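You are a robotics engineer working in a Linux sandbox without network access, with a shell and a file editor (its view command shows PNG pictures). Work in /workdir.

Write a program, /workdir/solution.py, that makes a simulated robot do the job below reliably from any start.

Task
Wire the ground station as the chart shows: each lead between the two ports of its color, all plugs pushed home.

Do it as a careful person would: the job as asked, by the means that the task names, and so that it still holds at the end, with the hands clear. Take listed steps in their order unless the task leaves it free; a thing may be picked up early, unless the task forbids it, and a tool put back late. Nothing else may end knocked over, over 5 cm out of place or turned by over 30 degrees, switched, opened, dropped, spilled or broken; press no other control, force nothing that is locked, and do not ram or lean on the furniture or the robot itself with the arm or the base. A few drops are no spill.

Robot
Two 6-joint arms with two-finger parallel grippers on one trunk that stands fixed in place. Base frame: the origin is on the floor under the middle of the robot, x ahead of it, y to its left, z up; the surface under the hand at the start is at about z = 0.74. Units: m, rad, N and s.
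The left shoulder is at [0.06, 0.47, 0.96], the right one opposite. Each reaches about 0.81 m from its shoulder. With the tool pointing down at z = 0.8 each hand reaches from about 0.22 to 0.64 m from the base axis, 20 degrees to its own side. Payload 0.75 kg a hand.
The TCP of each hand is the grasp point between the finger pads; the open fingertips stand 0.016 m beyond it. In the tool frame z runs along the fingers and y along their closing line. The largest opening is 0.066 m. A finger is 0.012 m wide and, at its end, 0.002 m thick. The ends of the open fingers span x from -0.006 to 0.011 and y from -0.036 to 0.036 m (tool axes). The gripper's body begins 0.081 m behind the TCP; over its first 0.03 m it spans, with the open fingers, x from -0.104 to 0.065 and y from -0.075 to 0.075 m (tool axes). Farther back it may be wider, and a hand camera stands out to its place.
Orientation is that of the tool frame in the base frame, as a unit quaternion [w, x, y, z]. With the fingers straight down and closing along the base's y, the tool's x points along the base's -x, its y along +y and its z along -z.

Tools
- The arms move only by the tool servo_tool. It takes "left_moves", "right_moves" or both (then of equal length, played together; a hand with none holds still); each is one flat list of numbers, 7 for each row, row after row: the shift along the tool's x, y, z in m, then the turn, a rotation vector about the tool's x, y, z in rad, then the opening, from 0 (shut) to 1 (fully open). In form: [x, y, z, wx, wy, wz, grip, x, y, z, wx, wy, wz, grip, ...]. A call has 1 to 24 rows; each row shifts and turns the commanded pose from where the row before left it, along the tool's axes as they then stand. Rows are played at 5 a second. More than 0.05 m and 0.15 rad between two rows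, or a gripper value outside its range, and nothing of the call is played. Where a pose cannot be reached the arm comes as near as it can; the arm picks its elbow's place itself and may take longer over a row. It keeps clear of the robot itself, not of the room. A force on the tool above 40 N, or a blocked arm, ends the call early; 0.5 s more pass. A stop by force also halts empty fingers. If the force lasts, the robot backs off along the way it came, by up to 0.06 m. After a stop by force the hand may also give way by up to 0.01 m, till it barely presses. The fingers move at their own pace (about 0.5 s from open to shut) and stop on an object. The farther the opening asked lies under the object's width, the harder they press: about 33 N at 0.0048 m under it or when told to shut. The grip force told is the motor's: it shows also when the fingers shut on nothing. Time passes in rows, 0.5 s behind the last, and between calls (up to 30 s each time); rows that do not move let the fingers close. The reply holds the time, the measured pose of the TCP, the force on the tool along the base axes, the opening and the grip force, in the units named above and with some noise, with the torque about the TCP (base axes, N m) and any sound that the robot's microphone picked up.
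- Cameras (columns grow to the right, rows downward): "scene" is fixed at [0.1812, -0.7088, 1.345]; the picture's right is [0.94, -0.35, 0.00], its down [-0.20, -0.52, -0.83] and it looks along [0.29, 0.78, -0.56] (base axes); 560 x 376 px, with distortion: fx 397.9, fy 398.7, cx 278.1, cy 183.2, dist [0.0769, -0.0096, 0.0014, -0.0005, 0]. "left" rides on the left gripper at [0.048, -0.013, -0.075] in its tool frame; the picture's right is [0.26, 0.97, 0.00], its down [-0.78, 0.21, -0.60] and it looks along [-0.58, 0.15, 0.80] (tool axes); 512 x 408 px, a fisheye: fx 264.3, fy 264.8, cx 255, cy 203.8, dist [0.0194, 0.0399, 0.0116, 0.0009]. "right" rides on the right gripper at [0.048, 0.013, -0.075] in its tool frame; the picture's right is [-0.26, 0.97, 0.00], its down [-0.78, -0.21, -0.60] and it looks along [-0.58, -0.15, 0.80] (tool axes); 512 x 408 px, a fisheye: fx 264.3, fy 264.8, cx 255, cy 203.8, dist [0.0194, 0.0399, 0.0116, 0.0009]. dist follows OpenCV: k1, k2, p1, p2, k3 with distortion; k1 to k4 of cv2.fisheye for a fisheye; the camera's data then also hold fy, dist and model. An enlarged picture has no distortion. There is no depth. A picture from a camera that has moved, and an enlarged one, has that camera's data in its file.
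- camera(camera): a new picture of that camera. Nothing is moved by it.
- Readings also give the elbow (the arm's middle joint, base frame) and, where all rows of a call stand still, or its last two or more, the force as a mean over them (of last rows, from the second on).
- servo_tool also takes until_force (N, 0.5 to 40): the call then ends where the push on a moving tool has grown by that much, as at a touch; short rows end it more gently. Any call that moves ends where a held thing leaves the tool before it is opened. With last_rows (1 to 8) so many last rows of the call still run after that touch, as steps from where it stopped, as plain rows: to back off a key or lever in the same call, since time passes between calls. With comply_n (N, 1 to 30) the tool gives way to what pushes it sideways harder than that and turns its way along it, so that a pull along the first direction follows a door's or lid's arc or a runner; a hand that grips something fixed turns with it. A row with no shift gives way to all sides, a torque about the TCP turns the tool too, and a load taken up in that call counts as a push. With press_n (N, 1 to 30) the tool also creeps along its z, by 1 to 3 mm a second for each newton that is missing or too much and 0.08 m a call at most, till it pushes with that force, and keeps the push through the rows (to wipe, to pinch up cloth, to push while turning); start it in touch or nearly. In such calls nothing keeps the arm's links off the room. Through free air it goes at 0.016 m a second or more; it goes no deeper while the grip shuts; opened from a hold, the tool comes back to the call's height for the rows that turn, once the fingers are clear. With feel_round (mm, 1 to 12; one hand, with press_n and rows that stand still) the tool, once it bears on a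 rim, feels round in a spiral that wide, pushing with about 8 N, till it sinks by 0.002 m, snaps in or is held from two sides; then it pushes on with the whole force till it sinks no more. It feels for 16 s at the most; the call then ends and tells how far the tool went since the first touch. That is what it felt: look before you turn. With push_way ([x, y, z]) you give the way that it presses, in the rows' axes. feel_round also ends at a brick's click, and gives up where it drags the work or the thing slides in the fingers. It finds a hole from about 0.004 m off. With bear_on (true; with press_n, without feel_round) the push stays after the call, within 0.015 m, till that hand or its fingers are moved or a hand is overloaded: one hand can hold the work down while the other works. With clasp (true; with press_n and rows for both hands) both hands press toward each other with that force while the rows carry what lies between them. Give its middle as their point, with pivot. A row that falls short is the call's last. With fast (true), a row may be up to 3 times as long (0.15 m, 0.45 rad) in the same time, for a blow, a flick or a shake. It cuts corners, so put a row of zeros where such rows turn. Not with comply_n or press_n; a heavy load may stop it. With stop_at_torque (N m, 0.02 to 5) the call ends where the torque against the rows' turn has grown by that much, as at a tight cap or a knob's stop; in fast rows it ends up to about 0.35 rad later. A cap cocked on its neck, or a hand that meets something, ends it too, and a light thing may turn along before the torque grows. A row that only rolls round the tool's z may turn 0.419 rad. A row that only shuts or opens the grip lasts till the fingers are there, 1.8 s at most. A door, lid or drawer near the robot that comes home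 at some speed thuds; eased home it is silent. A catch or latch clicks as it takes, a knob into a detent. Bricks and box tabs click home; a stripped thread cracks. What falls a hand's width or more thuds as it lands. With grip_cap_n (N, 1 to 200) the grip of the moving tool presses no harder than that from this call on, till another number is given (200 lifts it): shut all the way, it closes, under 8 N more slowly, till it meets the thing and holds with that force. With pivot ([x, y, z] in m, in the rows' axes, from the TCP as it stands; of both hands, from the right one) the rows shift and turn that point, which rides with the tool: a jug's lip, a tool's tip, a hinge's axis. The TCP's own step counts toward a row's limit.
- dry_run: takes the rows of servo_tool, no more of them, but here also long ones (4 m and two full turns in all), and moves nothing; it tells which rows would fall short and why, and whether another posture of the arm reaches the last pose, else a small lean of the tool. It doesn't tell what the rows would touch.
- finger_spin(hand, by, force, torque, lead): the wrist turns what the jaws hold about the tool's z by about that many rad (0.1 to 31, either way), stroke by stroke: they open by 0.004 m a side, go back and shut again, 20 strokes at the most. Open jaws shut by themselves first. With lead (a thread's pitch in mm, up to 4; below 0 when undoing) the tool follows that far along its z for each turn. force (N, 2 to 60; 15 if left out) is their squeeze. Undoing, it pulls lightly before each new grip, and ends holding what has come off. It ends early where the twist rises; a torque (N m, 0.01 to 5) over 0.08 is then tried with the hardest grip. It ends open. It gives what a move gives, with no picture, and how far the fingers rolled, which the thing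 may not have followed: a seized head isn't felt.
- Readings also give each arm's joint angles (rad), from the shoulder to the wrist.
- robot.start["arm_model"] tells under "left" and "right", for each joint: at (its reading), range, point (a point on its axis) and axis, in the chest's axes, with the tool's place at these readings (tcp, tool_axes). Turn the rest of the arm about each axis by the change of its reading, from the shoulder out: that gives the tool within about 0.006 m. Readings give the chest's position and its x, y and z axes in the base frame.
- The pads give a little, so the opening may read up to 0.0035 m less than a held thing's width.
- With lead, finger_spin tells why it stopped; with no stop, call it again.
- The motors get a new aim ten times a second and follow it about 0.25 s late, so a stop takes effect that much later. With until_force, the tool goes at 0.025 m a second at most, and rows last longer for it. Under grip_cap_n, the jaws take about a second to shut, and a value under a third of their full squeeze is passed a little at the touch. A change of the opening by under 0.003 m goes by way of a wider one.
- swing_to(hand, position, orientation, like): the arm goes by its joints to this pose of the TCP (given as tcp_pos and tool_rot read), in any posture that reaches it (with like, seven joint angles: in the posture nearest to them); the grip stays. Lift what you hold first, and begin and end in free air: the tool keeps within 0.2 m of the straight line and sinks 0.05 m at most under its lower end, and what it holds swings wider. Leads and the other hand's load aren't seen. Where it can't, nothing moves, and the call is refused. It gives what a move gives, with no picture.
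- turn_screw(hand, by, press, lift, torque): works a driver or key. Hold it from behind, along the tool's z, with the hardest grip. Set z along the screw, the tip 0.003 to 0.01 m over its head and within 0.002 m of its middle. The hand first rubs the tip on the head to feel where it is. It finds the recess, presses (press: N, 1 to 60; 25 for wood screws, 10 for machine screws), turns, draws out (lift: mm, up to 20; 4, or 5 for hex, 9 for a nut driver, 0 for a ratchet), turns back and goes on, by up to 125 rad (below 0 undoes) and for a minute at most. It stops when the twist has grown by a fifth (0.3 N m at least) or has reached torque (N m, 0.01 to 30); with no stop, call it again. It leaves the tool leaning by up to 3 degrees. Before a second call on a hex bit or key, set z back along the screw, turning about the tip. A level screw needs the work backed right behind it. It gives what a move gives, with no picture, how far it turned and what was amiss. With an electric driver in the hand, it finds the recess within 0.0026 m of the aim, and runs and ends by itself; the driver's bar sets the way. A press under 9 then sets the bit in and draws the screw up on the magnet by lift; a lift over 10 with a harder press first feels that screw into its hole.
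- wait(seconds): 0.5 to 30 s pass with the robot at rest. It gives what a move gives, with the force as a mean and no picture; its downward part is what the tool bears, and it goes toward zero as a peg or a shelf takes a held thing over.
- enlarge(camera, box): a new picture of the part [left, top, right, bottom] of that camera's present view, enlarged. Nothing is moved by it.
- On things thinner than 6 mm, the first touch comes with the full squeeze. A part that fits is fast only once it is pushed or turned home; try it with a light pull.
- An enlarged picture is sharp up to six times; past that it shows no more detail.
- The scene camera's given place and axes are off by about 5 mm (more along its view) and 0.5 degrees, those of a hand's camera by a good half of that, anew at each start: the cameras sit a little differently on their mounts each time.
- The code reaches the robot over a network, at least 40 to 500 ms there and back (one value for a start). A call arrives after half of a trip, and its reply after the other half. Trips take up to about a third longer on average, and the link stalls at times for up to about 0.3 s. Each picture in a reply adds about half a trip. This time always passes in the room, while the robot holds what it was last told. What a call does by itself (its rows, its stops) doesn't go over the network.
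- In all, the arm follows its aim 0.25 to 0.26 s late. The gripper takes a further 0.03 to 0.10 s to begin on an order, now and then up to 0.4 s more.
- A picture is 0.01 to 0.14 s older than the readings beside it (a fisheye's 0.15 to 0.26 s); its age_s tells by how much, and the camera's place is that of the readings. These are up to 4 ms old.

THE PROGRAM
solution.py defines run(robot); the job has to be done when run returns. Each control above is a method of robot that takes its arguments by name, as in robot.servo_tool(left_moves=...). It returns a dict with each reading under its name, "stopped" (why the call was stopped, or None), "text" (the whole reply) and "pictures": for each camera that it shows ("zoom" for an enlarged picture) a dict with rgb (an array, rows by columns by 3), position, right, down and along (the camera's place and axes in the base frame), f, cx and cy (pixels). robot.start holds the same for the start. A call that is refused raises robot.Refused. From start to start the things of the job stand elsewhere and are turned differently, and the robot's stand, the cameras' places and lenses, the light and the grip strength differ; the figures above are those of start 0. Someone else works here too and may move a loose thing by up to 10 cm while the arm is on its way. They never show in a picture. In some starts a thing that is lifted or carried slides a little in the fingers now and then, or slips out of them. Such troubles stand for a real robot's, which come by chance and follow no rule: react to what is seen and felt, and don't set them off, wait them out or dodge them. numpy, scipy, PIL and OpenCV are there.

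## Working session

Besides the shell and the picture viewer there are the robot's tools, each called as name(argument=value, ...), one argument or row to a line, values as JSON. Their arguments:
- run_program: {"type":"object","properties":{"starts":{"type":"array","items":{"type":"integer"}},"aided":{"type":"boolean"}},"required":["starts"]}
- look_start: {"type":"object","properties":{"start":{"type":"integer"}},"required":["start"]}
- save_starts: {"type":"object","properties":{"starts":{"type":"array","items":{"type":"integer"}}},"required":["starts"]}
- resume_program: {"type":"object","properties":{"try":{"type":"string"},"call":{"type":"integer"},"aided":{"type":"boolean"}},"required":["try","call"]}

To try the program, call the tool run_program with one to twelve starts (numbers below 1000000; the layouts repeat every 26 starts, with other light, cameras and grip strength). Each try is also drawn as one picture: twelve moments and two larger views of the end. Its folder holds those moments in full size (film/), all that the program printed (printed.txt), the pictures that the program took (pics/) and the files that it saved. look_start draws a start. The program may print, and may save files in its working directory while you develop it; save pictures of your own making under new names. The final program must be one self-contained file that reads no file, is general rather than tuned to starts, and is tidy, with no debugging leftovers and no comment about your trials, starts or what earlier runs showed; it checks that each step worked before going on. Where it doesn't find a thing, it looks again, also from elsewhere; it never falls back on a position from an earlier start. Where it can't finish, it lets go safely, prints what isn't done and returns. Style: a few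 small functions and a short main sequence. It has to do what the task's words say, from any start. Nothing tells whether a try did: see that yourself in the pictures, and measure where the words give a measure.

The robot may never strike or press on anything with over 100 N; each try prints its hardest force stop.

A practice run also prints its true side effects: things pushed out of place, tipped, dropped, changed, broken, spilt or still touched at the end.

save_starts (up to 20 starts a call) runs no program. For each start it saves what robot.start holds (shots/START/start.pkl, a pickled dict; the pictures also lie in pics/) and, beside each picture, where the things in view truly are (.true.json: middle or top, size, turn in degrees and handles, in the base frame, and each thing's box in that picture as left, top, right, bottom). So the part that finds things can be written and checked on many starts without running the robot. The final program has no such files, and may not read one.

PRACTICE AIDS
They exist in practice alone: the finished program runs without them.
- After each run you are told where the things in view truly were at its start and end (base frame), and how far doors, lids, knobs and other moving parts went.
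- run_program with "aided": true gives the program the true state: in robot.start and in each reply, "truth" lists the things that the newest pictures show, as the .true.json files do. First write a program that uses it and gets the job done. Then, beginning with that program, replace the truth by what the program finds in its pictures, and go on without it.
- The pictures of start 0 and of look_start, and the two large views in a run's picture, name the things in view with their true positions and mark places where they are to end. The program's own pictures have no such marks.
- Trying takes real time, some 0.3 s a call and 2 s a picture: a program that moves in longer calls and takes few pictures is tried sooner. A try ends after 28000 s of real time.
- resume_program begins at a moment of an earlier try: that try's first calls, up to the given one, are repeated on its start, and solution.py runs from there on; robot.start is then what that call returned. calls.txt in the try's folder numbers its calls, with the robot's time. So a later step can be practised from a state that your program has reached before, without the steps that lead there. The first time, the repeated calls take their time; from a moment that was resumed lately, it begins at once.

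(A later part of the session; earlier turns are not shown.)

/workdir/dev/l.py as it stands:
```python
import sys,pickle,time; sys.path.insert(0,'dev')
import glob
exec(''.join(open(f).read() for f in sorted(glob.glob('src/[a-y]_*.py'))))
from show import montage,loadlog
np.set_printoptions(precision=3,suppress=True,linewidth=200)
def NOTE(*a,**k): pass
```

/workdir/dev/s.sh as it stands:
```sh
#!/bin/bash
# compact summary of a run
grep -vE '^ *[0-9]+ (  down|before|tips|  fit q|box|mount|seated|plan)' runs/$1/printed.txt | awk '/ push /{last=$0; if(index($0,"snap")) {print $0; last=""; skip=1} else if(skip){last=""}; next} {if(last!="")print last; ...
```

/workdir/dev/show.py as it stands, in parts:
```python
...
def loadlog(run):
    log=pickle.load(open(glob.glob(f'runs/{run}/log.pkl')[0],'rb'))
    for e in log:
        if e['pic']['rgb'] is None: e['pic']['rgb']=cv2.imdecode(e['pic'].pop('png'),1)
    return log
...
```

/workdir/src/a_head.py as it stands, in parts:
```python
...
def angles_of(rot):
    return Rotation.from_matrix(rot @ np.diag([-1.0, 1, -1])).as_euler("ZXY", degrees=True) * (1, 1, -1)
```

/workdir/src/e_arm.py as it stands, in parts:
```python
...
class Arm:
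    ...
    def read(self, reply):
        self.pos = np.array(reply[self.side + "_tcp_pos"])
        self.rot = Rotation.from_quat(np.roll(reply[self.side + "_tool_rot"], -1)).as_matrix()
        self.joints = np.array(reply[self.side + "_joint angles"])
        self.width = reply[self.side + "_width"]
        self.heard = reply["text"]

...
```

```bash
cd /workdir; dev/s.sh 020_start10 | grep -v ' line ' | cut -c1-150; echo; dev/s.sh 020_start18 | grep -v ' line ' | cut -c1-150
```

```text
 101 handle colour=red at=[0.533 0.264 0.747] port=RECEIVERDC arm=None awkward=True crowded=False
 101 tug arm=right at=[0.484 0.045 0.746] angles=[59.9 0.0 30.0] end=[0.340 0.040 0.747]
 126  shut at=[2.8 6.7 -2.1] slant=-40.00 w=2.00
 128 dragged w=2.00
 158 handle colour=red at=[0.503 0.196 0.747] port=RECEIVERDC arm=left awkward=False crowded=False
 182  shut at=[-0.5 -2.3 0.2] slant=0.00 w=10.90
 204 push err=[10.4 0.7 -0.2] push=5.00 F[-9.4 1.2 3.0] w10.9 snap true [0.515, 0.32, 0.78] 88.0 89
 238 handle colour=blue at=[0.448 0.378 0.746] port=POWERB arm=left awkward=False crowded=False
 258  shut at=[-0.7 -2.8 0.6] slant=-0.00 w=10.90
 281 push err=[11.0 1.1 -0.6] push=10.00 F[-14.6 6.0 2.6] w10.9 snap true [0.517, 0.105, 0.78] 90.0 90
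 315 handle colour=yellow at=[0.413 -0.140 0.747] port=RECORDERIN arm=right awkward=False crowded=False
 336  shut at=[0.7 -1.4 2.6] slant=-0.00 w=10.90
 356 push err=[2.2 1.5 -0.6] push=7.50 F[-13.7 -9.5 3.2] w10.9  true [0.506, 0.011, 0.78] -87.0 90
 375 push err=[12.8 0.5 -0.5] push=10.00 F[-10.8 -6.5 1.9] w10.9 snap true [0.518, 0.01, 0.78] -85.0 91
 409 handle colour=red at=[0.420 -0.100 0.747] port=POWERA arm=left awkward=False crowded=False
 431  shut at=[0.1 1.1 1.2] slant=0.00 w=10.90
 455 push err=[11.5 0.5 -0.1] push=7.50 F[-11.9 5.1 3.1] w10.9 snap true [0.517, 0.165, 0.78] -92.0 89
 489 handle colour=yellow at=[0.350 0.427 0.747] port=RECEIVERAV arm=left awkward=False crowded=False
 508  shut at=[0.6 -0.9 0.6] slant=0.00 w=10.90
 536 push err=[13.6 0.3 -0.1] push=7.50 F[-9.5 2.8 3.8] w10.9 snap true [0.517, 0.26, 0.78] 90.0 90
 570 handle colour=blue at=[0.311 -0.104 0.746] port=MONITORDC arm=right awkward=False crowded=False
 589  shut at=[-0.5 0.0 1.7] slant=0.00 w=10.90
 615 push err=[10.5 0.5 -0.5] push=10.00 F[-11.7 -4.1 0.6] w10.9 snap true [0.517, -0.16, 0.78] -89.0 90
 649 handle colour=green at=[0.235 -0.249 0.746] port=MONITORAV arm=None awkward=True crowded=False
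 649 tug arm=right at=[0.235 -0.204 0.746] angles=[124.9 0.0 30.0] end=[0.300 -0.320 0.746]
 668  shut at=[0.3 2.1 4.1] slant=20.00 w=2.70
 670 dragged w=2.40
 736 handle colour=green at=[0.302 -0.369 0.746] port=MONITORAV arm=right awkward=False crowded=False
 758  shut at=[-0.9 -1.3 1.8] slant=-0.00 w=11.20
 783 push err=[14.2 0.8 -0.9] push=7.50 F[-12.5 -3.7 3.0] w10.9 snap true [0.519, -0.221, 0.78] -89.0 90
 817 handle colour=green at=[0.252 0.136 0.746] port=RECORDEROUT arm=right awkward=False crowded=False
 840  shut at=[1.9 -2.7 2.0] slant=9.99 w=10.90
 864 push err=[13.8 0.3 -1.3] push=12.50 F[-10.2 -2.7 0.0] w10.9 snap true [0.518, -0.05, 0.78] 92.0 90
All eight plugs are home.

 101 handle colour=red at=[0.489 0.219 0.747] port=RECEIVERDC arm=left awkward=False crowded=False
 123  shut at=[0.8 -3.5 0.6] slant=-39.99 w=10.80
 145 push err=[10.5 0.4 -0.5] push=10.00 F[-11.4 4.1 1.7] w10.8 snap true [0.515, 0.171, 0.78] 88.0 90
 179 handle colour=blue at=[0.465 0.115 0.746] port=POWERB arm=left awkward=False crowded=False
 203  shut at=[-0.4 -2.1 1.2] slant=-19.99 w=10.80
 227 push err=[9.9 -0.8 -0.4] push=12.50 F[-10.0 3.9 -3.3] w10.8 snap true [0.516, -0.045, 0.78] 91.0 92
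 261 handle colour=yellow at=[0.471 -0.261 0.747] port=RECORDERIN arm=None awkward=True crowded=False
 261 tug arm=left at=[0.370 -0.001 0.746] angles=[-84.2 0.0 30.0] end=[0.300 0.120 0.747]
 280  shut at=[1.8 1.9 -0.3] slant=-0.00 w=2.20
 282 dragged w=2.20
 325 handle colour=yellow at=[0.409 -0.139 0.747] port=RECORDERIN arm=right awkward=True crowded=True
 325 tug arm=right at=[0.346 0.010 0.746] angles=[127.5 0.0 30.0] end=[0.380 -0.360 0.747]
 345  shut at=[-0.5 -3.6 6.4] slant=0.00 w=1.90
 347 dragged w=1.90
 390 handle colour=yellow at=[0.515 -0.356 0.747] port=RECORDERIN arm=None awkward=True crowded=False
 390 tug arm=right at=[0.415 -0.377 0.746] angles=[-43.0 0.0 30.0] end=[0.300 -0.320 0.747]
 411  shut at=[-1.3 3.1 -3.2] slant=0.00 w=2.90
 413 dragged w=2.60
 456 handle colour=yellow at=[0.424 -0.345 0.747] port=RECORDERIN arm=right awkward=False crowded=False
 476  shut at=[-0.1 1.9 1.1] slant=0.00 w=10.80
 504 push err=[17.5 -0.9 -1.3] push=7.50 F[-14.1 -6.9 3.7] w10.8 snap true [0.519, -0.14, 0.78] -92.0 89
 538 handle colour=blue at=[0.351 -0.346 0.746] port=MONITORDC arm=right awkward=False crowded=False
 560  shut at=[-0.1 1.5 1.7] slant=-0.00 w=10.80
 587 push err=[10.9 0.2 0.1] push=10.00 F[-16.9 -3.6 2.9] w10.8 snap true [0.515, -0.31, 0.78] -91.0 89
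 621 handle colour=yellow at=[0.337 -0.043 0.747] port=RECEIVERAV arm=left awkward=False crowded=False
 640  shut at=[0.3 2.0 1.4] slant=-20.00 w=10.80
 666 push err=[15.3 0.1 -0.5] push=12.50 F[-9.4 3.7 -0.6] w10.8 snap true [0.519, 0.11, 0.78] 90.0 90
 700 handle colour=red at=[0.369 -0.161 0.747] port=POWERA arm=right awkward=True crowded=True
 700 tug arm=left at=[0.296 -0.001 0.746] angles=[-95.9 0.0 30.0] end=[0.380 0.200 0.747]
 723  shut at=[0.5 0.7 -1.0] slant=-0.00 w=2.20
 725 dragged w=2.20
 786 handle colour=red at=[0.315 0.012 0.746] port=POWERA arm=left awkward=True crowded=True
 786 tug arm=left at=[0.287 0.082 0.746] angles=[98.3 0.0 30.0] end=[0.300 0.160 0.746]
 806  shut at=[-4.6 -1.2 -1.2] slant=-10.00 w=2.20
 808 dragged w=2.20
 857 resync off=[2.2 -10.8 1.9]
 869 handle colour=red at=[0.309 0.072 0.746] port=POWERA arm=left awkward=False crowded=False
 889  shut at=[3.1 -1.5 0.9] slant=-20.00 w=10.80
 911 push err=[11.4 -1.0 -0.1] push=7.50 F[-10.8 6.4 3.1] w10.8 snap true [0.516, 0.015, 0.78] -90.0 89
 945 handle colour=green at=[0.223 -0.341 0.746] port=MONITORAV arm=None awkward=True crowded=False
 945 tug arm=right at=[0.226 -0.294 0.746] angles=[133.4 0.0 30.0] end=[0.300 -0.080 0.746]
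 964  shut at=[-2.1 -2.6 -0.1] slant=40.00 w=2.20
 966 dragged w=1.90
1032 handle colour=green at=[0.356 -0.117 0.746] port=RECORDEROUT arm=right awkward=True crowded=True
1032 tug arm=right at=[0.307 -0.085 0.746] angles=[147.0 0.0 30.0] end=[0.260 -0.040 0.746]
1052  shut at=[-1.1 -2.5 4.2] slant=-0.00 w=2.20
1054 dragged w=2.20
1121 handle colour=green at=[0.332 -0.080 0.746] port=RECORDEROUT arm=right awkward=False crowded=False
1142  shut at=[0.0 2.4 2.0] slant=0.00 w=10.80
1170 push err=[15.9 -0.6 -0.5] push=10.00 F[-10.8 -4.0 1.9] w10.8 snap true [0.518, -0.2, 0.781] 94.0 89
1204 handle colour=green at=[0.215 0.138 0.746] port=MONITORAV arm=None awkward=True crowded=False
1204 tug arm=right at=[0.277 -0.045 0.746] angles=[130.9 0.0 30.0] end=[0.340 -0.080 0.746]
1221  shut at=[0.0 -2.8 4.9] slant=-0.00 w=2.20
1223 dragged w=2.20
1294 handle colour=green at=[0.233 0.079 0.746] port=MONITORAV arm=right awkward=False crowded=False
1314  shut at=[2.0 -0.9 1.2] slant=-0.00 w=10.80
the right arm did not get through: stopped in row 1 (right hand): the force on the tool passed its limit at 42 N (the readings are from afte
1407 handle colour=green at=[0.431 -0.333 0.747] port=MONITORAV arm=None awkward=True crowded=False
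1407 tug arm=right at=[0.344 -0.347 0.746] angles=[-15.3 0.0 30.0] end=[0.300 -0.280 0.747]
1430  shut at=[4.3 0.6 -0.6] slant=-40.00 w=0.00
the fingers missed the green lead
1500 handle colour=green at=[0.431 -0.323 0.747] port=MONITORAV arm=None awkward=True crowded=False
1500 tug arm=right at=[0.387 -0.346 0.746] angles=[-89.1 0.0 30.0] end=[0.340 -0.280 0.747]
1525  shut at=[-2.3 -0.7 -3.7] slant=30.00 w=2.90
1527 dragged w=2.90
1598 handle colour=green at=[0.377 -0.246 0.747] port=MONITORAV arm=None awkward=True crowded=False
1598 tug arm=right at=[0.341 -0.301 0.746] angles=[78.0 0.0 30.0] end=[0.340 -0.360 0.747]
1621  shut at=[1.2 -2.5 -1.5] slant=-30.00 w=0.00
the fingers missed the green lead
1691 handle colour=green at=[0.378 -0.277 0.747] port=MONITORAV arm=right awkward=False crowded=False
1709  shut at=[-0.1 4.3 2.2] slant=0.00 w=10.80
the right arm did not get through: stopped in row 1 (right hand): the force on the tool passed its limit at 40 N (the readings are from afte
1798 handle colour=green at=[0.437 -0.333 0.747] port=MONITORAV arm=None awkward=True crowded=False
1798 tug arm=right at=[0.354 -0.355 0.746] angles=[-18.5 0.0 30.0] end=[0.300 -0.320 0.747]
1821  shut at=[1.6 1.9 -3.3] slant=-40.00 w=2.60
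1823 dragged w=2.60
1894 handle colour=green at=[0.386 -0.324 0.746] port=MONITORAV arm=right awkward=False crowded=False
1912  shut at=[-0.3 2.7 2.4] slant=-0.00 w=10.80
1929 push err=[-6.6 1.0 -1.1] push=7.50 F[-33.7 -8.8 3.8] w10.8  true [0.496, -0.369, 0.779] 105.0 89
1943 push err=[-7.6 1.7 -0.4] push=2.50 F[-30.3 -7.4 4.1] w10.8  true [0.495, -0.369, 0.78] 107.0 88
the right arm did not get through: stopped in row 1 (right hand): the force on the tool passed its limit at 40 N (the readings are from afte
2003 resync off=[-7.0 -6.1 -3.8]
2015 handle colour=green at=[0.441 -0.340 0.747] port=MONITORAV arm=None awkward=True crowded=False
2015 tug arm=right at=[0.403 -0.315 0.746] angles=[68.2 0.0 30.0] end=[0.340 -0.320 0.747]
2035  shut at=[2.3 1.9 1.3] slant=0.00 w=1.90
2037 dragged w=1.90
2108 handle colour=green at=[0.396 -0.322 0.746] port=MONITORAV arm=right awkward=False crowded=False
2130  shut at=[1.1 4.1 2.2] slant=-10.00 w=10.80
2148 push err=[-3.3 3.2 -0.9] push=7.50 F[-34.3 -9.4 9.6] w10.8  true [0.499, -0.367, 0.78] 126.0 89
2161 push err=[-4.5 1.6 -0.8] push=7.50 F[-25.6 -6.3 0.8] w10.8  true [0.499, -0.368, 0.779] 143.0 89
2174 push err=[-3.9 5.2 -0.2] push=5.00 F[-31.0 -5.4 5.3] w10.8  true [0.499, -0.365, 0.778] 130.0 89
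the right arm did not get through: stopped in row 1 (right hand): the force on the tool passed its limit at 40 N (the readings are from afte
2246 handle colour=green at=[0.434 -0.331 0.747] port=MONITORAV arm=right awkward=False crowded=False
2268  shut at=[1.9 2.5 2.9] slant=-29.98 w=10.80
2290 push err=[-0.0 1.7 0.3] push=7.50 F[-27.8 -6.1 4.7] w10.8  true [0.503, -0.369, 0.78] 106.0 89
2316 push err=[14.3 0.4 3.6] push=30.00 F[-37.5 -5.2 8.5] w10.8  true [0.517, -0.37, 0.783] 162.0 83
the port MONITOR AV did not show in front of the plug
2411 handle colour=green at=[0.438 -0.338 0.747] port=MONITORAV arm=None awkward=True crowded=False
2411 tug arm=right at=[0.369 -0.319 0.746] angles=[82.9 0.0 30.0] end=[0.300 -0.320 0.747]
2433  shut at=[2.3 -0.9 1.3] slant=0.00 w=1.90
the right arm did not get through: stopped in row 7 (right hand): the force on the tool passed its limit at 43 N (the readings are from afte
2482 resync off=[-5.4 0.4 -11.0]
2506 handle colour=green at=[0.402 -0.313 0.747] port=MONITORAV arm=right awkward=False crowded=False
2528  shut at=[1.7 3.3 2.7] slant=-29.99 w=10.80
2553 push err=[2.2 1.0 0.3] push=7.50 F[-23.7 -5.5 4.3] w10.8  true [0.506, -0.37, 0.78] 103.0 89
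2569 push err=[2.3 1.0 -0.4] push=7.50 F[-19.5 -5.2 4.1] w10.8  true [0.506, -0.369, 0.78] 105.0 89
2584 push err=[1.1 4.2 -0.5] push=7.50 F[-9.7 2.7 3.7] w10.8  true [0.505, -0.366, 0.777] 113.0 89
2598 push err=[2.3 -0.3 -0.0] push=7.50 F[-27.1 -7.3 6.4] w10.8  true [0.506, -0.371, 0.782] 107.0 89
2613 push err=[2.2 -0.4 0.9] push=7.50 F[-19.3 -5.3 2.6] w10.8  true [0.506, -0.369, 0.781] 109.0 89
2628 push err=[2.7 1.4 -0.1] push=7.50 F[-5.0 -0.7 0.5] w10.8  true [0.507, -0.371, 0.78] 110.0 89
the green plug did not snap into MONITOR AV
2700 handle colour=green at=[0.434 -0.328 0.747] port=MONITORAV arm=None awkward=True crowded=False
2700 tug arm=right at=[0.356 -0.365 0.746] angles=[75.9 0.0 30.0] end=[0.300 -0.280 0.747]
2719  shut at=[2.7 4.4 0.8] slant=-40.00 w=0.00
the fingers missed the green lead
2789 handle colour=green at=[0.434 -0.338 0.747] port=MONITORAV arm=right awkward=False crowded=False
2812  shut at=[3.8 3.4 2.4] slant=-19.95 w=10.80
2835 push err=[1.4 -0.9 -1.6] push=7.50 F[-9.6 -0.7 1.4] w10.8  true [0.506, -0.372, 0.778] 129.0 89
2849 push err=[2.8 0.3 -0.2] push=7.50 F[-15.1 -1.2 7.5] w10.8  true [0.507, -0.37, 0.779] 117.0 89
2864 push err=[1.5 3.5 -1.5] push=7.50 F[-25.2 -2.0 -2.5] w10.8  true [0.505, -0.367, 0.776] 119.0 89
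2889 push err=[11.4 1.4 2.0] push=25.00 F[-36.4 -5.6 8.6] w10.8  true [0.515, -0.369, 0.783] 170.0 83
the right arm did not get through: stopped in row 1 (right hand): the force on the tool passed its limit at 42 N (the readings are from afte
2961 handle colour=green at=[0.432 -0.342 0.747] port=MONITORAV arm=right awkward=True crowded=False
2961 tug arm=right at=[0.392 -0.317 0.746] angles=[93.5 0.0 30.0] end=[0.340 -0.280 0.747]
2982  shut at=[-1.3 -0.4 1.3] slant=0.00 w=2.20
2984 dragged w=2.20
3055 handle colour=green at=[0.393 -0.306 0.747] port=MONITORAV arm=right awkward=False crowded=False
3075  shut at=[3.1 1.2 3.2] slant=-20.00 w=10.80
3104 push err=[5.5 2.7 1.9] push=20.00 F[-36.2 -4.3 13.0] w11.0  true [0.506, -0.367, 0.782] 106.0 89
the right arm did not get through: stopped in row 1 (right hand): the force on the tool passed its limit at 40 N (the readings are from afte
3176 handle colour=green at=[0.429 -0.321 0.747] port=MONITORAV arm=None awkward=True crowded=False
3176 tug arm=right at=[0.363 -0.327 0.746] angles=[-80.3 0.0 30.0] end=[0.300 -0.280 0.747]
3196  shut at=[-0.7 0.7 -4.5] slant=-0.00 w=2.40
3198 dragged w=2.60
3269 handle colour=green at=[0.391 -0.284 0.747] port=MONITORAV arm=right awkward=False crowded=False
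3288  shut at=[1.0 -0.4 2.5] slant=-10.00 w=10.80
the right arm did not get through: stopped in row 1 (right hand): the force on the tool passed its limit at 49 N (the readings are from afte
3374 handle colour=green at=[0.436 -0.320 0.747] port=MONITORAV arm=None awkward=True crowded=False
3374 tug arm=right at=[0.354 -0.291 0.746] angles=[-91.9 0.0 30.0] end=[0.300 -0.280 0.747]
3396  shut at=[0.6 2.2 -4.1] slant=0.00 w=2.40
3398 dragged w=2.60
3469 handle colour=green at=[0.420 -0.304 0.747] port=MONITORAV arm=right awkward=False crowded=False
3490  shut at=[1.8 2.3 2.2] slant=-9.98 w=10.80
3515 push err=[1.2 -0.1 -0.2] push=7.50 F[-20.9 -4.1 4.3] w10.8  true [0.505, -0.371, 0.78] 101.0 89
3542 push err=[14.7 0.5 2.8] push=30.00 F[-38.3 -6.7 6.9] w10.8  true [0.517, -0.37, 0.782] 148.0 84
the right arm did not get through: stopped in row 1 (right hand): the force on the tool passed its limit at 40 N (the readings are from afte
3572 resync off=[1.9 -10.3 2.0]
3614 handle colour=green at=[0.435 -0.326 0.747] port=MONITORAV arm=None awkward=True crowded=False
3614 tug arm=right at=[0.386 -0.329 0.746] angles=[-85.9 0.0 30.0] end=[0.340 -0.280 0.747]
3636  shut at=[-0.7 -1.1 -4.4] slant=0.00 w=2.20
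3638 dragged w=2.20
Not plugged in: MONITOR AV
```

```bash
cd /workdir && python3 dev/show.py 3 512 020_start18 1170 1410 look_over,hover; cp v/g.png v/g1.png; python3 dev/show.py 4 380 020_start18 1294 1400; sed -n '/^1294/,/^1407/p' runs/020_start18/printed.txt | cut -c1-200
```

```text
1294 handle colour=green at=[0.233 0.079 0.746] port=MONITORAV arm=right awkward=False crowded=False
1300   fit q=0.89 tool=[-8.3 9.5 -26.1] yaw_pitch=[-10.5 5.6] w=25.90 true=([0.229, 0.081, 0.746], -145.0, 90)
1304   fit q=0.91 tool=[-4.5 -2.9 -14.1] yaw_pitch=[-9.8 -1.7] w=25.90 true=([0.229, 0.081, 0.746], -145.0, 90)
1309   down at=[1.9 -0.1 1.3] turn=[0.1 0.2 0.1] F=[-2.2 -3.0 2.0]
1310   down at=[2.0 -0.5 1.3] turn=[0.3 0.1 0.0] F=[-2.3 -5.0 4.3]
1311   down at=[2.2 -0.7 1.3] turn=[0.4 0.2 0.2] F=[-1.3 -4.5 4.4]
1314  shut at=[2.0 -0.9 1.2] slant=-0.00 w=10.80
1317   fit q=0.89 tool=[-3.7 0.3 -1.8] yaw_pitch=[-0.3 -0.4] w=10.80 true=([0.238, 0.067, 0.775], -144.0, 90)
1328   fit q=0.80 tool=[-2.5 -0.3 -2.1] yaw_pitch=[0.2 -0.3] w=10.80 true=([0.483, -0.369, 0.776], 124.0, 89)
1328 line score=0.90 turn=[-0.0 -0.2 -4.1] off=[2.7 3.6 3.3] hole=[0.0 0.4 -0.2]
1332   fit q=0.84 tool=[-2.7 -0.2 -2.0] yaw_pitch=[0.1 -0.2] w=10.80 true=([0.485, -0.366, 0.78], 116.0, 89)
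1332 line score=0.90 turn=[0.0 0.1 -0.2] off=[1.3 0.0 -0.5] hole=[0.0 0.2 -0.2]
1333 before err=[-11.6 -0.2 -1.4] F[-2.4 0.0 -0.2] w10.8  true [0.492, -0.371, 0.779] 117.0 89
1334 before err=[-8.8 0.6 -0.4] F[-7.5 -2.2 1.8] w10.8  true [0.494, -0.37, 0.78] 115.0 89
1335 before err=[-9.8 1.2 -0.7] F[-19.0 -3.3 6.9] w10.8  true [0.493, -0.369, 0.78] 119.0 89
the right arm did not get through: stopped in row 1 (right hand): the force on the tool passed its limit at 42 N (the readings are from after the stop); the commanded pose is now the measured one
1346   fit q=0.91 tool=[26.5 1.1 -34.7] yaw_pitch=[1.8 2.6] w=25.90 true=([0.517, 0.17, 0.78], 91.0, 91)
1346 seated port=RECEIVERDC off=[0.9 0.1 0.2]
1351   fit q=0.91 tool=[23.9 -1.8 -35.8] yaw_pitch=[0.2 0.8] w=25.90 true=([0.519, 0.11, 0.78], 90.0, 90)
1351 seated port=RECEIVERAV off=[1.5 -0.3 -0.4]
1356   fit q=0.91 tool=[23.9 -1.1 -33.7] yaw_pitch=[-2.3 -0.1] w=25.90 true=([0.516, 0.016, 0.78], -94.0, 89)
1356 seated port=POWERA off=[0.7 0.3 0.4]
1361   fit q=0.91 tool=[20.1 -1.7 -30.8] yaw_pitch=[-0.2 1.5] w=25.90 true=([0.517, -0.044, 0.78], 89.0, 90)
1361 seated port=POWERB off=[-0.242 -0.545 0.772]
1369   fit q=0.91 tool=[13.4 5.3 -33.7] yaw_pitch=[-0.7 6.2] w=25.90 true=([0.519, -0.14, 0.78], -90.0, 90)
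1369 seated port=RECORDERIN off=[4.1 1.2 -1.6]
1374   fit q=0.91 tool=[17.7 4.5 -34.2] yaw_pitch=[-0.1 3.5] w=25.90 true=([0.519, -0.2, 0.78], 90.0, 90)
1374 seated port=RECORDEROUT off=[3.5 0.6 -0.8]
1379   fit q=0.91 tool=[14.0 2.1 -33.3] yaw_pitch=[-0.9 1.2] w=25.90 true=([0.517, -0.31, 0.78], -91.0, 89)
1379 seated port=MONITORDC off=[1.3 2.0 1.3]
1407 handle colour=green at=[0.431 -0.333 0.747] port=MONITORAV arm=None awkward=True crowded=False
```

View /workdir/v/g1.png

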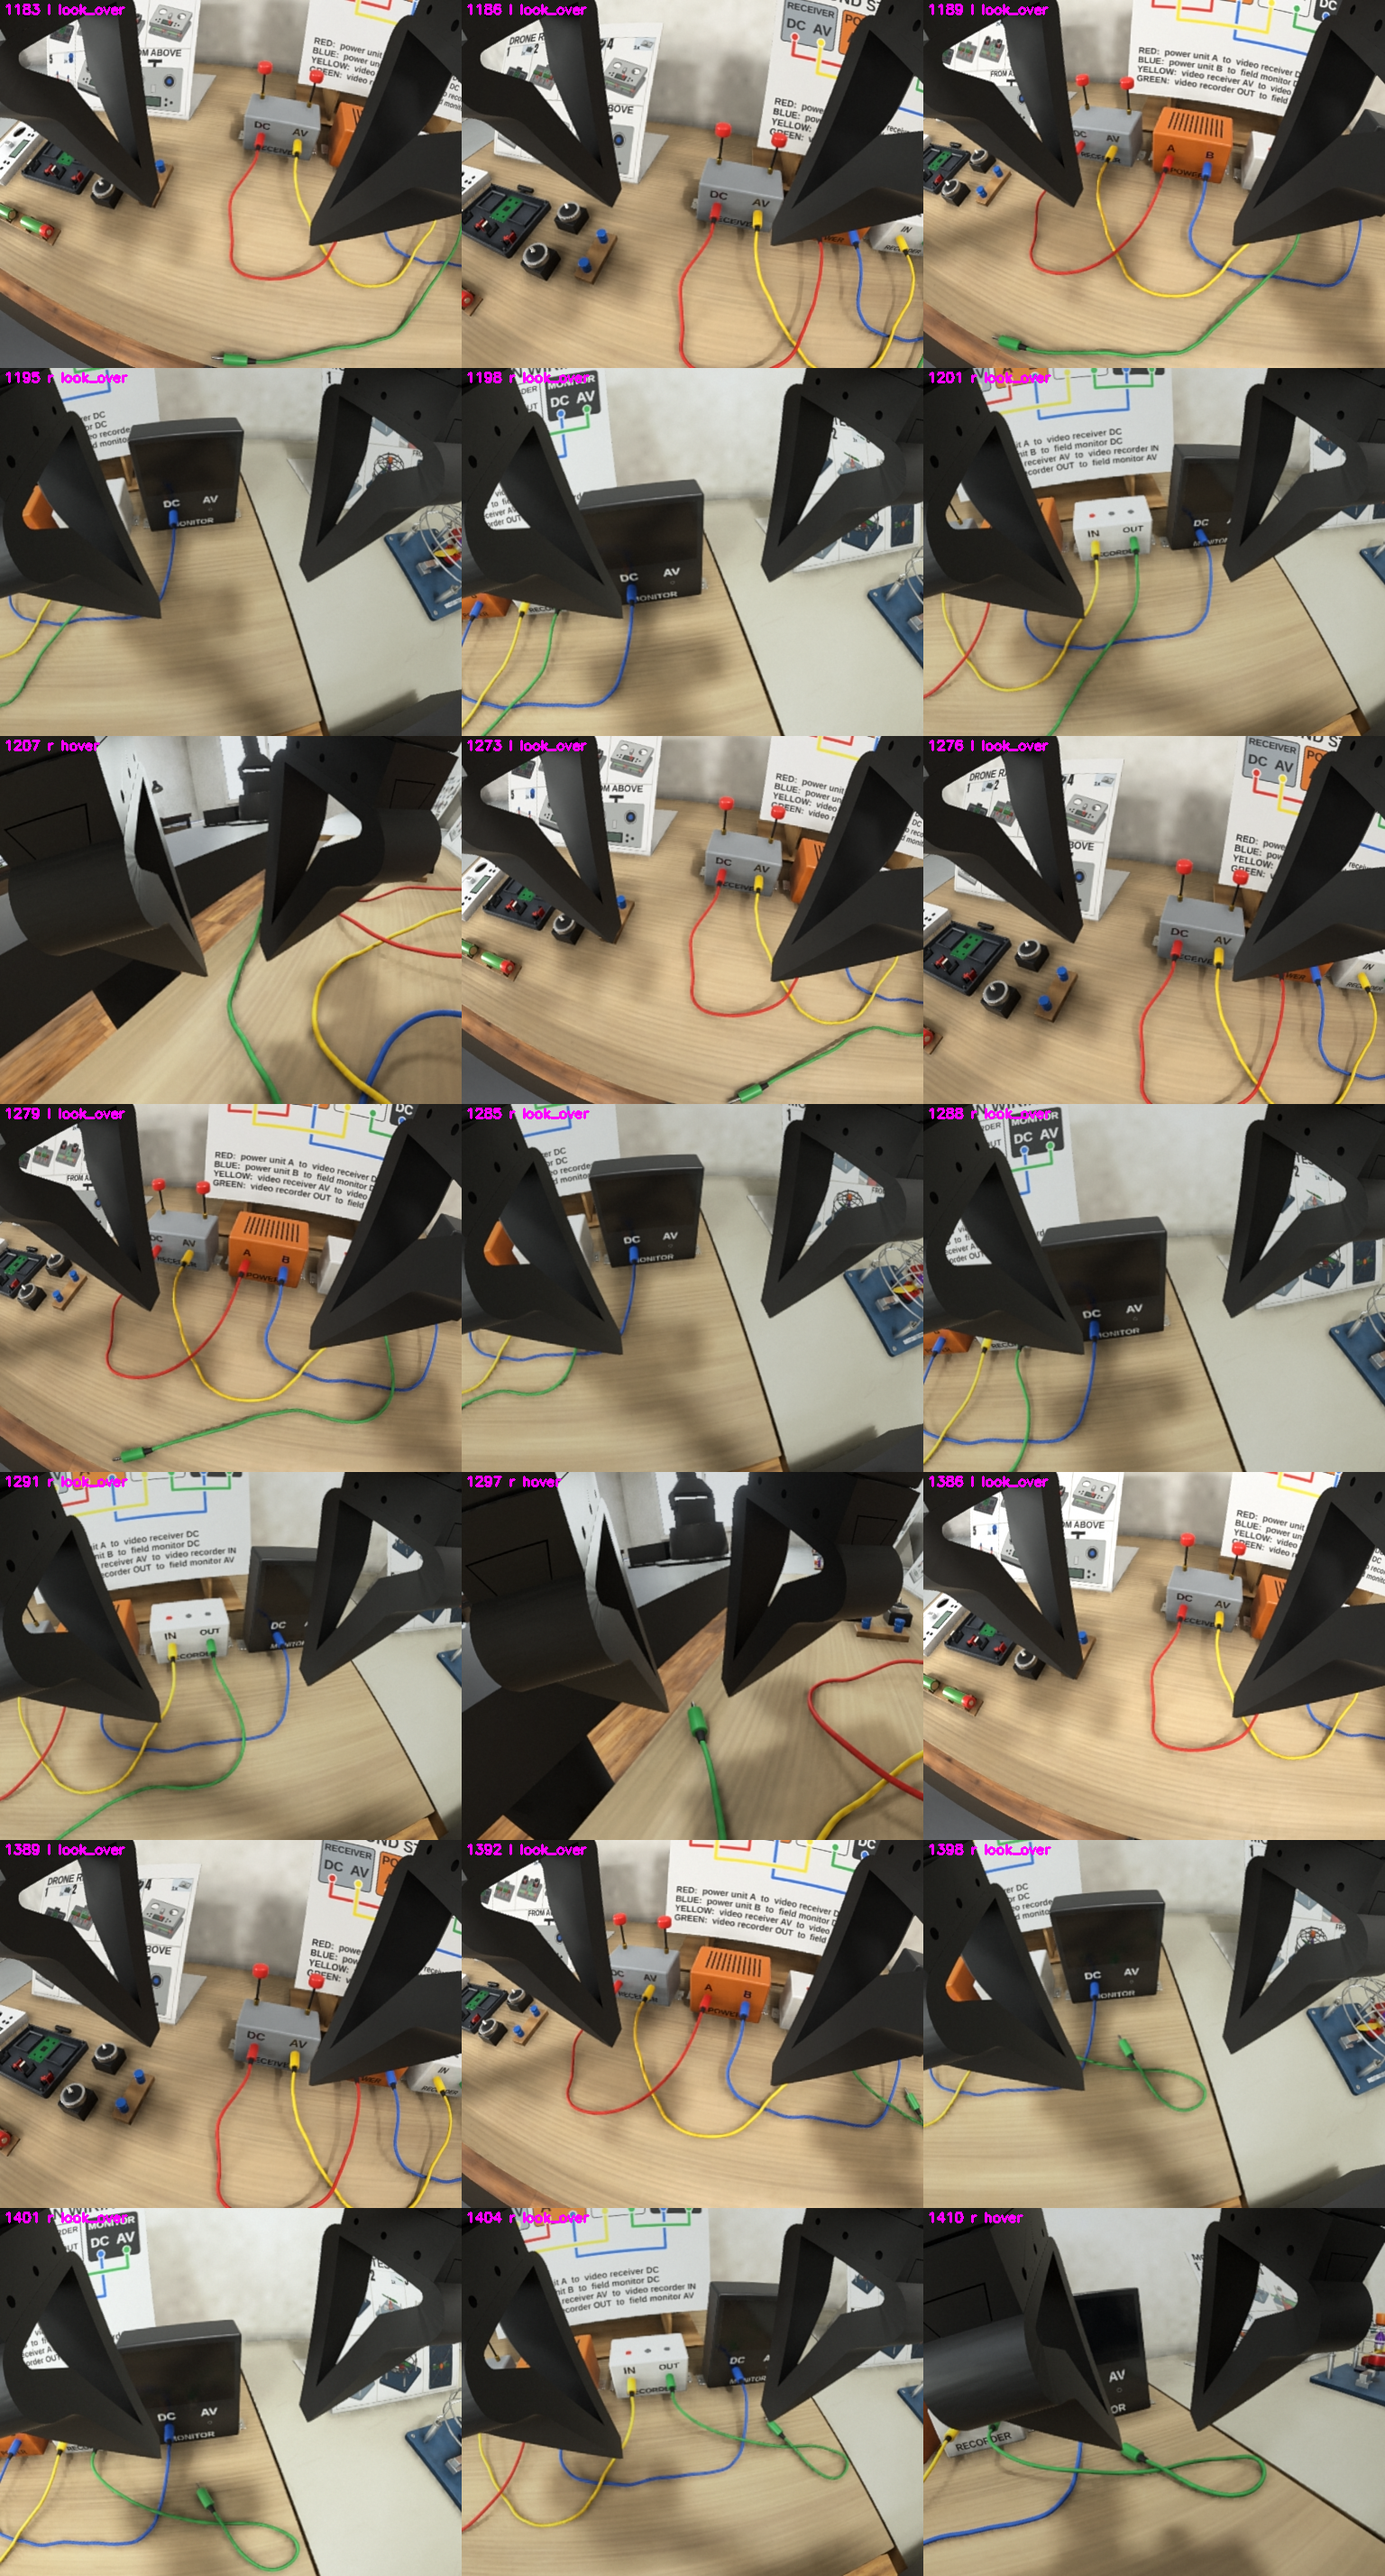

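```bash
cd /workdir && python3 dev/show.py 4 380 020_start18 1317 1335; ls runs/020_start18/film; python3 - <<'E'
exec(open('dev/l.py').read())
for run in ('020_start18','020_start10','017_start13','017_start5'):
  print(run)
  last=None
  for e in loadlog(run):
    if e['tag']=='line_up' and e['pos'][1]<-0.14 and (last is None or e['call']>last+30): 
        print(e['call'],e['pos'],angles_of(e['rot'])); last=e['call']
E
grep box runs/020_start18/printed.txt | head -12
```

```text
00_0s.png
01_68s.png
02_182s.png
03_351s.png
04_594s.png
05_901s.png
06_1231s.png
07_1863s.png
08_2175s.png
09_2539s.png
10_3120s.png
11_3566s.png
020_start18
570 [ 0.474 -0.305  0.786] [  0.91  -14.477  28.854]
1152 [ 0.473 -0.195  0.792] [ 0.974  0.099 29.546]
1328 [ 0.469 -0.367  0.784] [  1.121 -15.992  29.683]
1719 [ 0.469 -0.365  0.785] [  0.396 -14.467  29.143]
1921 [ 0.468 -0.365  0.786] [ -0.076 -14.966  29.932]
2140 [ 0.468 -0.365  0.786] [ -0.061 -15.087  29.595]
2278 [ 0.471 -0.365  0.786] [  0.443 -13.909  29.95 ]
2322 [ 0.47  -0.366  0.787] [ -2.76  -14.131  30.235]
2538 [ 0.469 -0.365  0.786] [ -0.695 -14.793  29.536]
2574 [ 0.469 -0.366  0.786] [ -2.847 -15.462  32.5  ]
2619 [ 0.47  -0.365  0.786] [ -1.833 -16.223  32.263]
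2821 [ 0.47  -0.366  0.787] [  0.004 -15.002  30.175]
2854 [ 0.469 -0.365  0.786] [ -2.279 -15.888  33.528]
3085 [ 0.469 -0.365  0.786] [  1.236 -14.444  29.148]
3299 [ 0.47  -0.366  0.787] [  0.04  -14.495  29.076]
3501 [ 0.47  -0.365  0.786] [  0.261 -13.847  29.608]
020_start10
599 [ 0.486 -0.167  0.792] [ 0.57  -2.291 30.147]
769 [ 0.483 -0.228  0.789] [-0.16  -2.444 29.076]
017_start13
496 [ 0.48  -0.253  0.788] [  0.075 -10.108  29.434]
570 [ 0.478 -0.311  0.79 ] [  0.035 -10.581  29.8  ]
726 [ 0.477 -0.143  0.791] [ 0.119  0.443 30.018]
017_start5
828 [ 0.481 -0.206  0.79 ] [ 0.019 -5.812 29.352]
940 [ 0.475 -0.268  0.79 ] [ 0.016 -4.978 28.99 ]
  42 box box=RECEIVER arm=left score=0.88 seen=[0.529 0.143 0.780] rough=[-1.8 -1.3 0.5] skew=[-0.228 -0.152 0.703]
  49 box box=POWER arm=left score=0.91 seen=[0.530 -0.012 0.779] rough=[-1.8 -0.5 1.7] skew=[-0.3 0.3 0.1]
  59 box box=MONITOR arm=right score=0.86 seen=[0.521 -0.345 0.776] rough=[2.4 0.1 0.8] skew=[4.5 0.4 -3.0]
  66 box box=RECORDER arm=right score=0.87 seen=[0.524 -0.174 0.778] rough=[-0.2 0.3 3.1] skew=[4.3 1.6 -3.8]
  73 box box=POWER arm=right score=0.91 seen=[0.528 -0.018 0.781] rough=[0.8 0.2 4.7] skew=[4.2 1.6 -3.7]
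```

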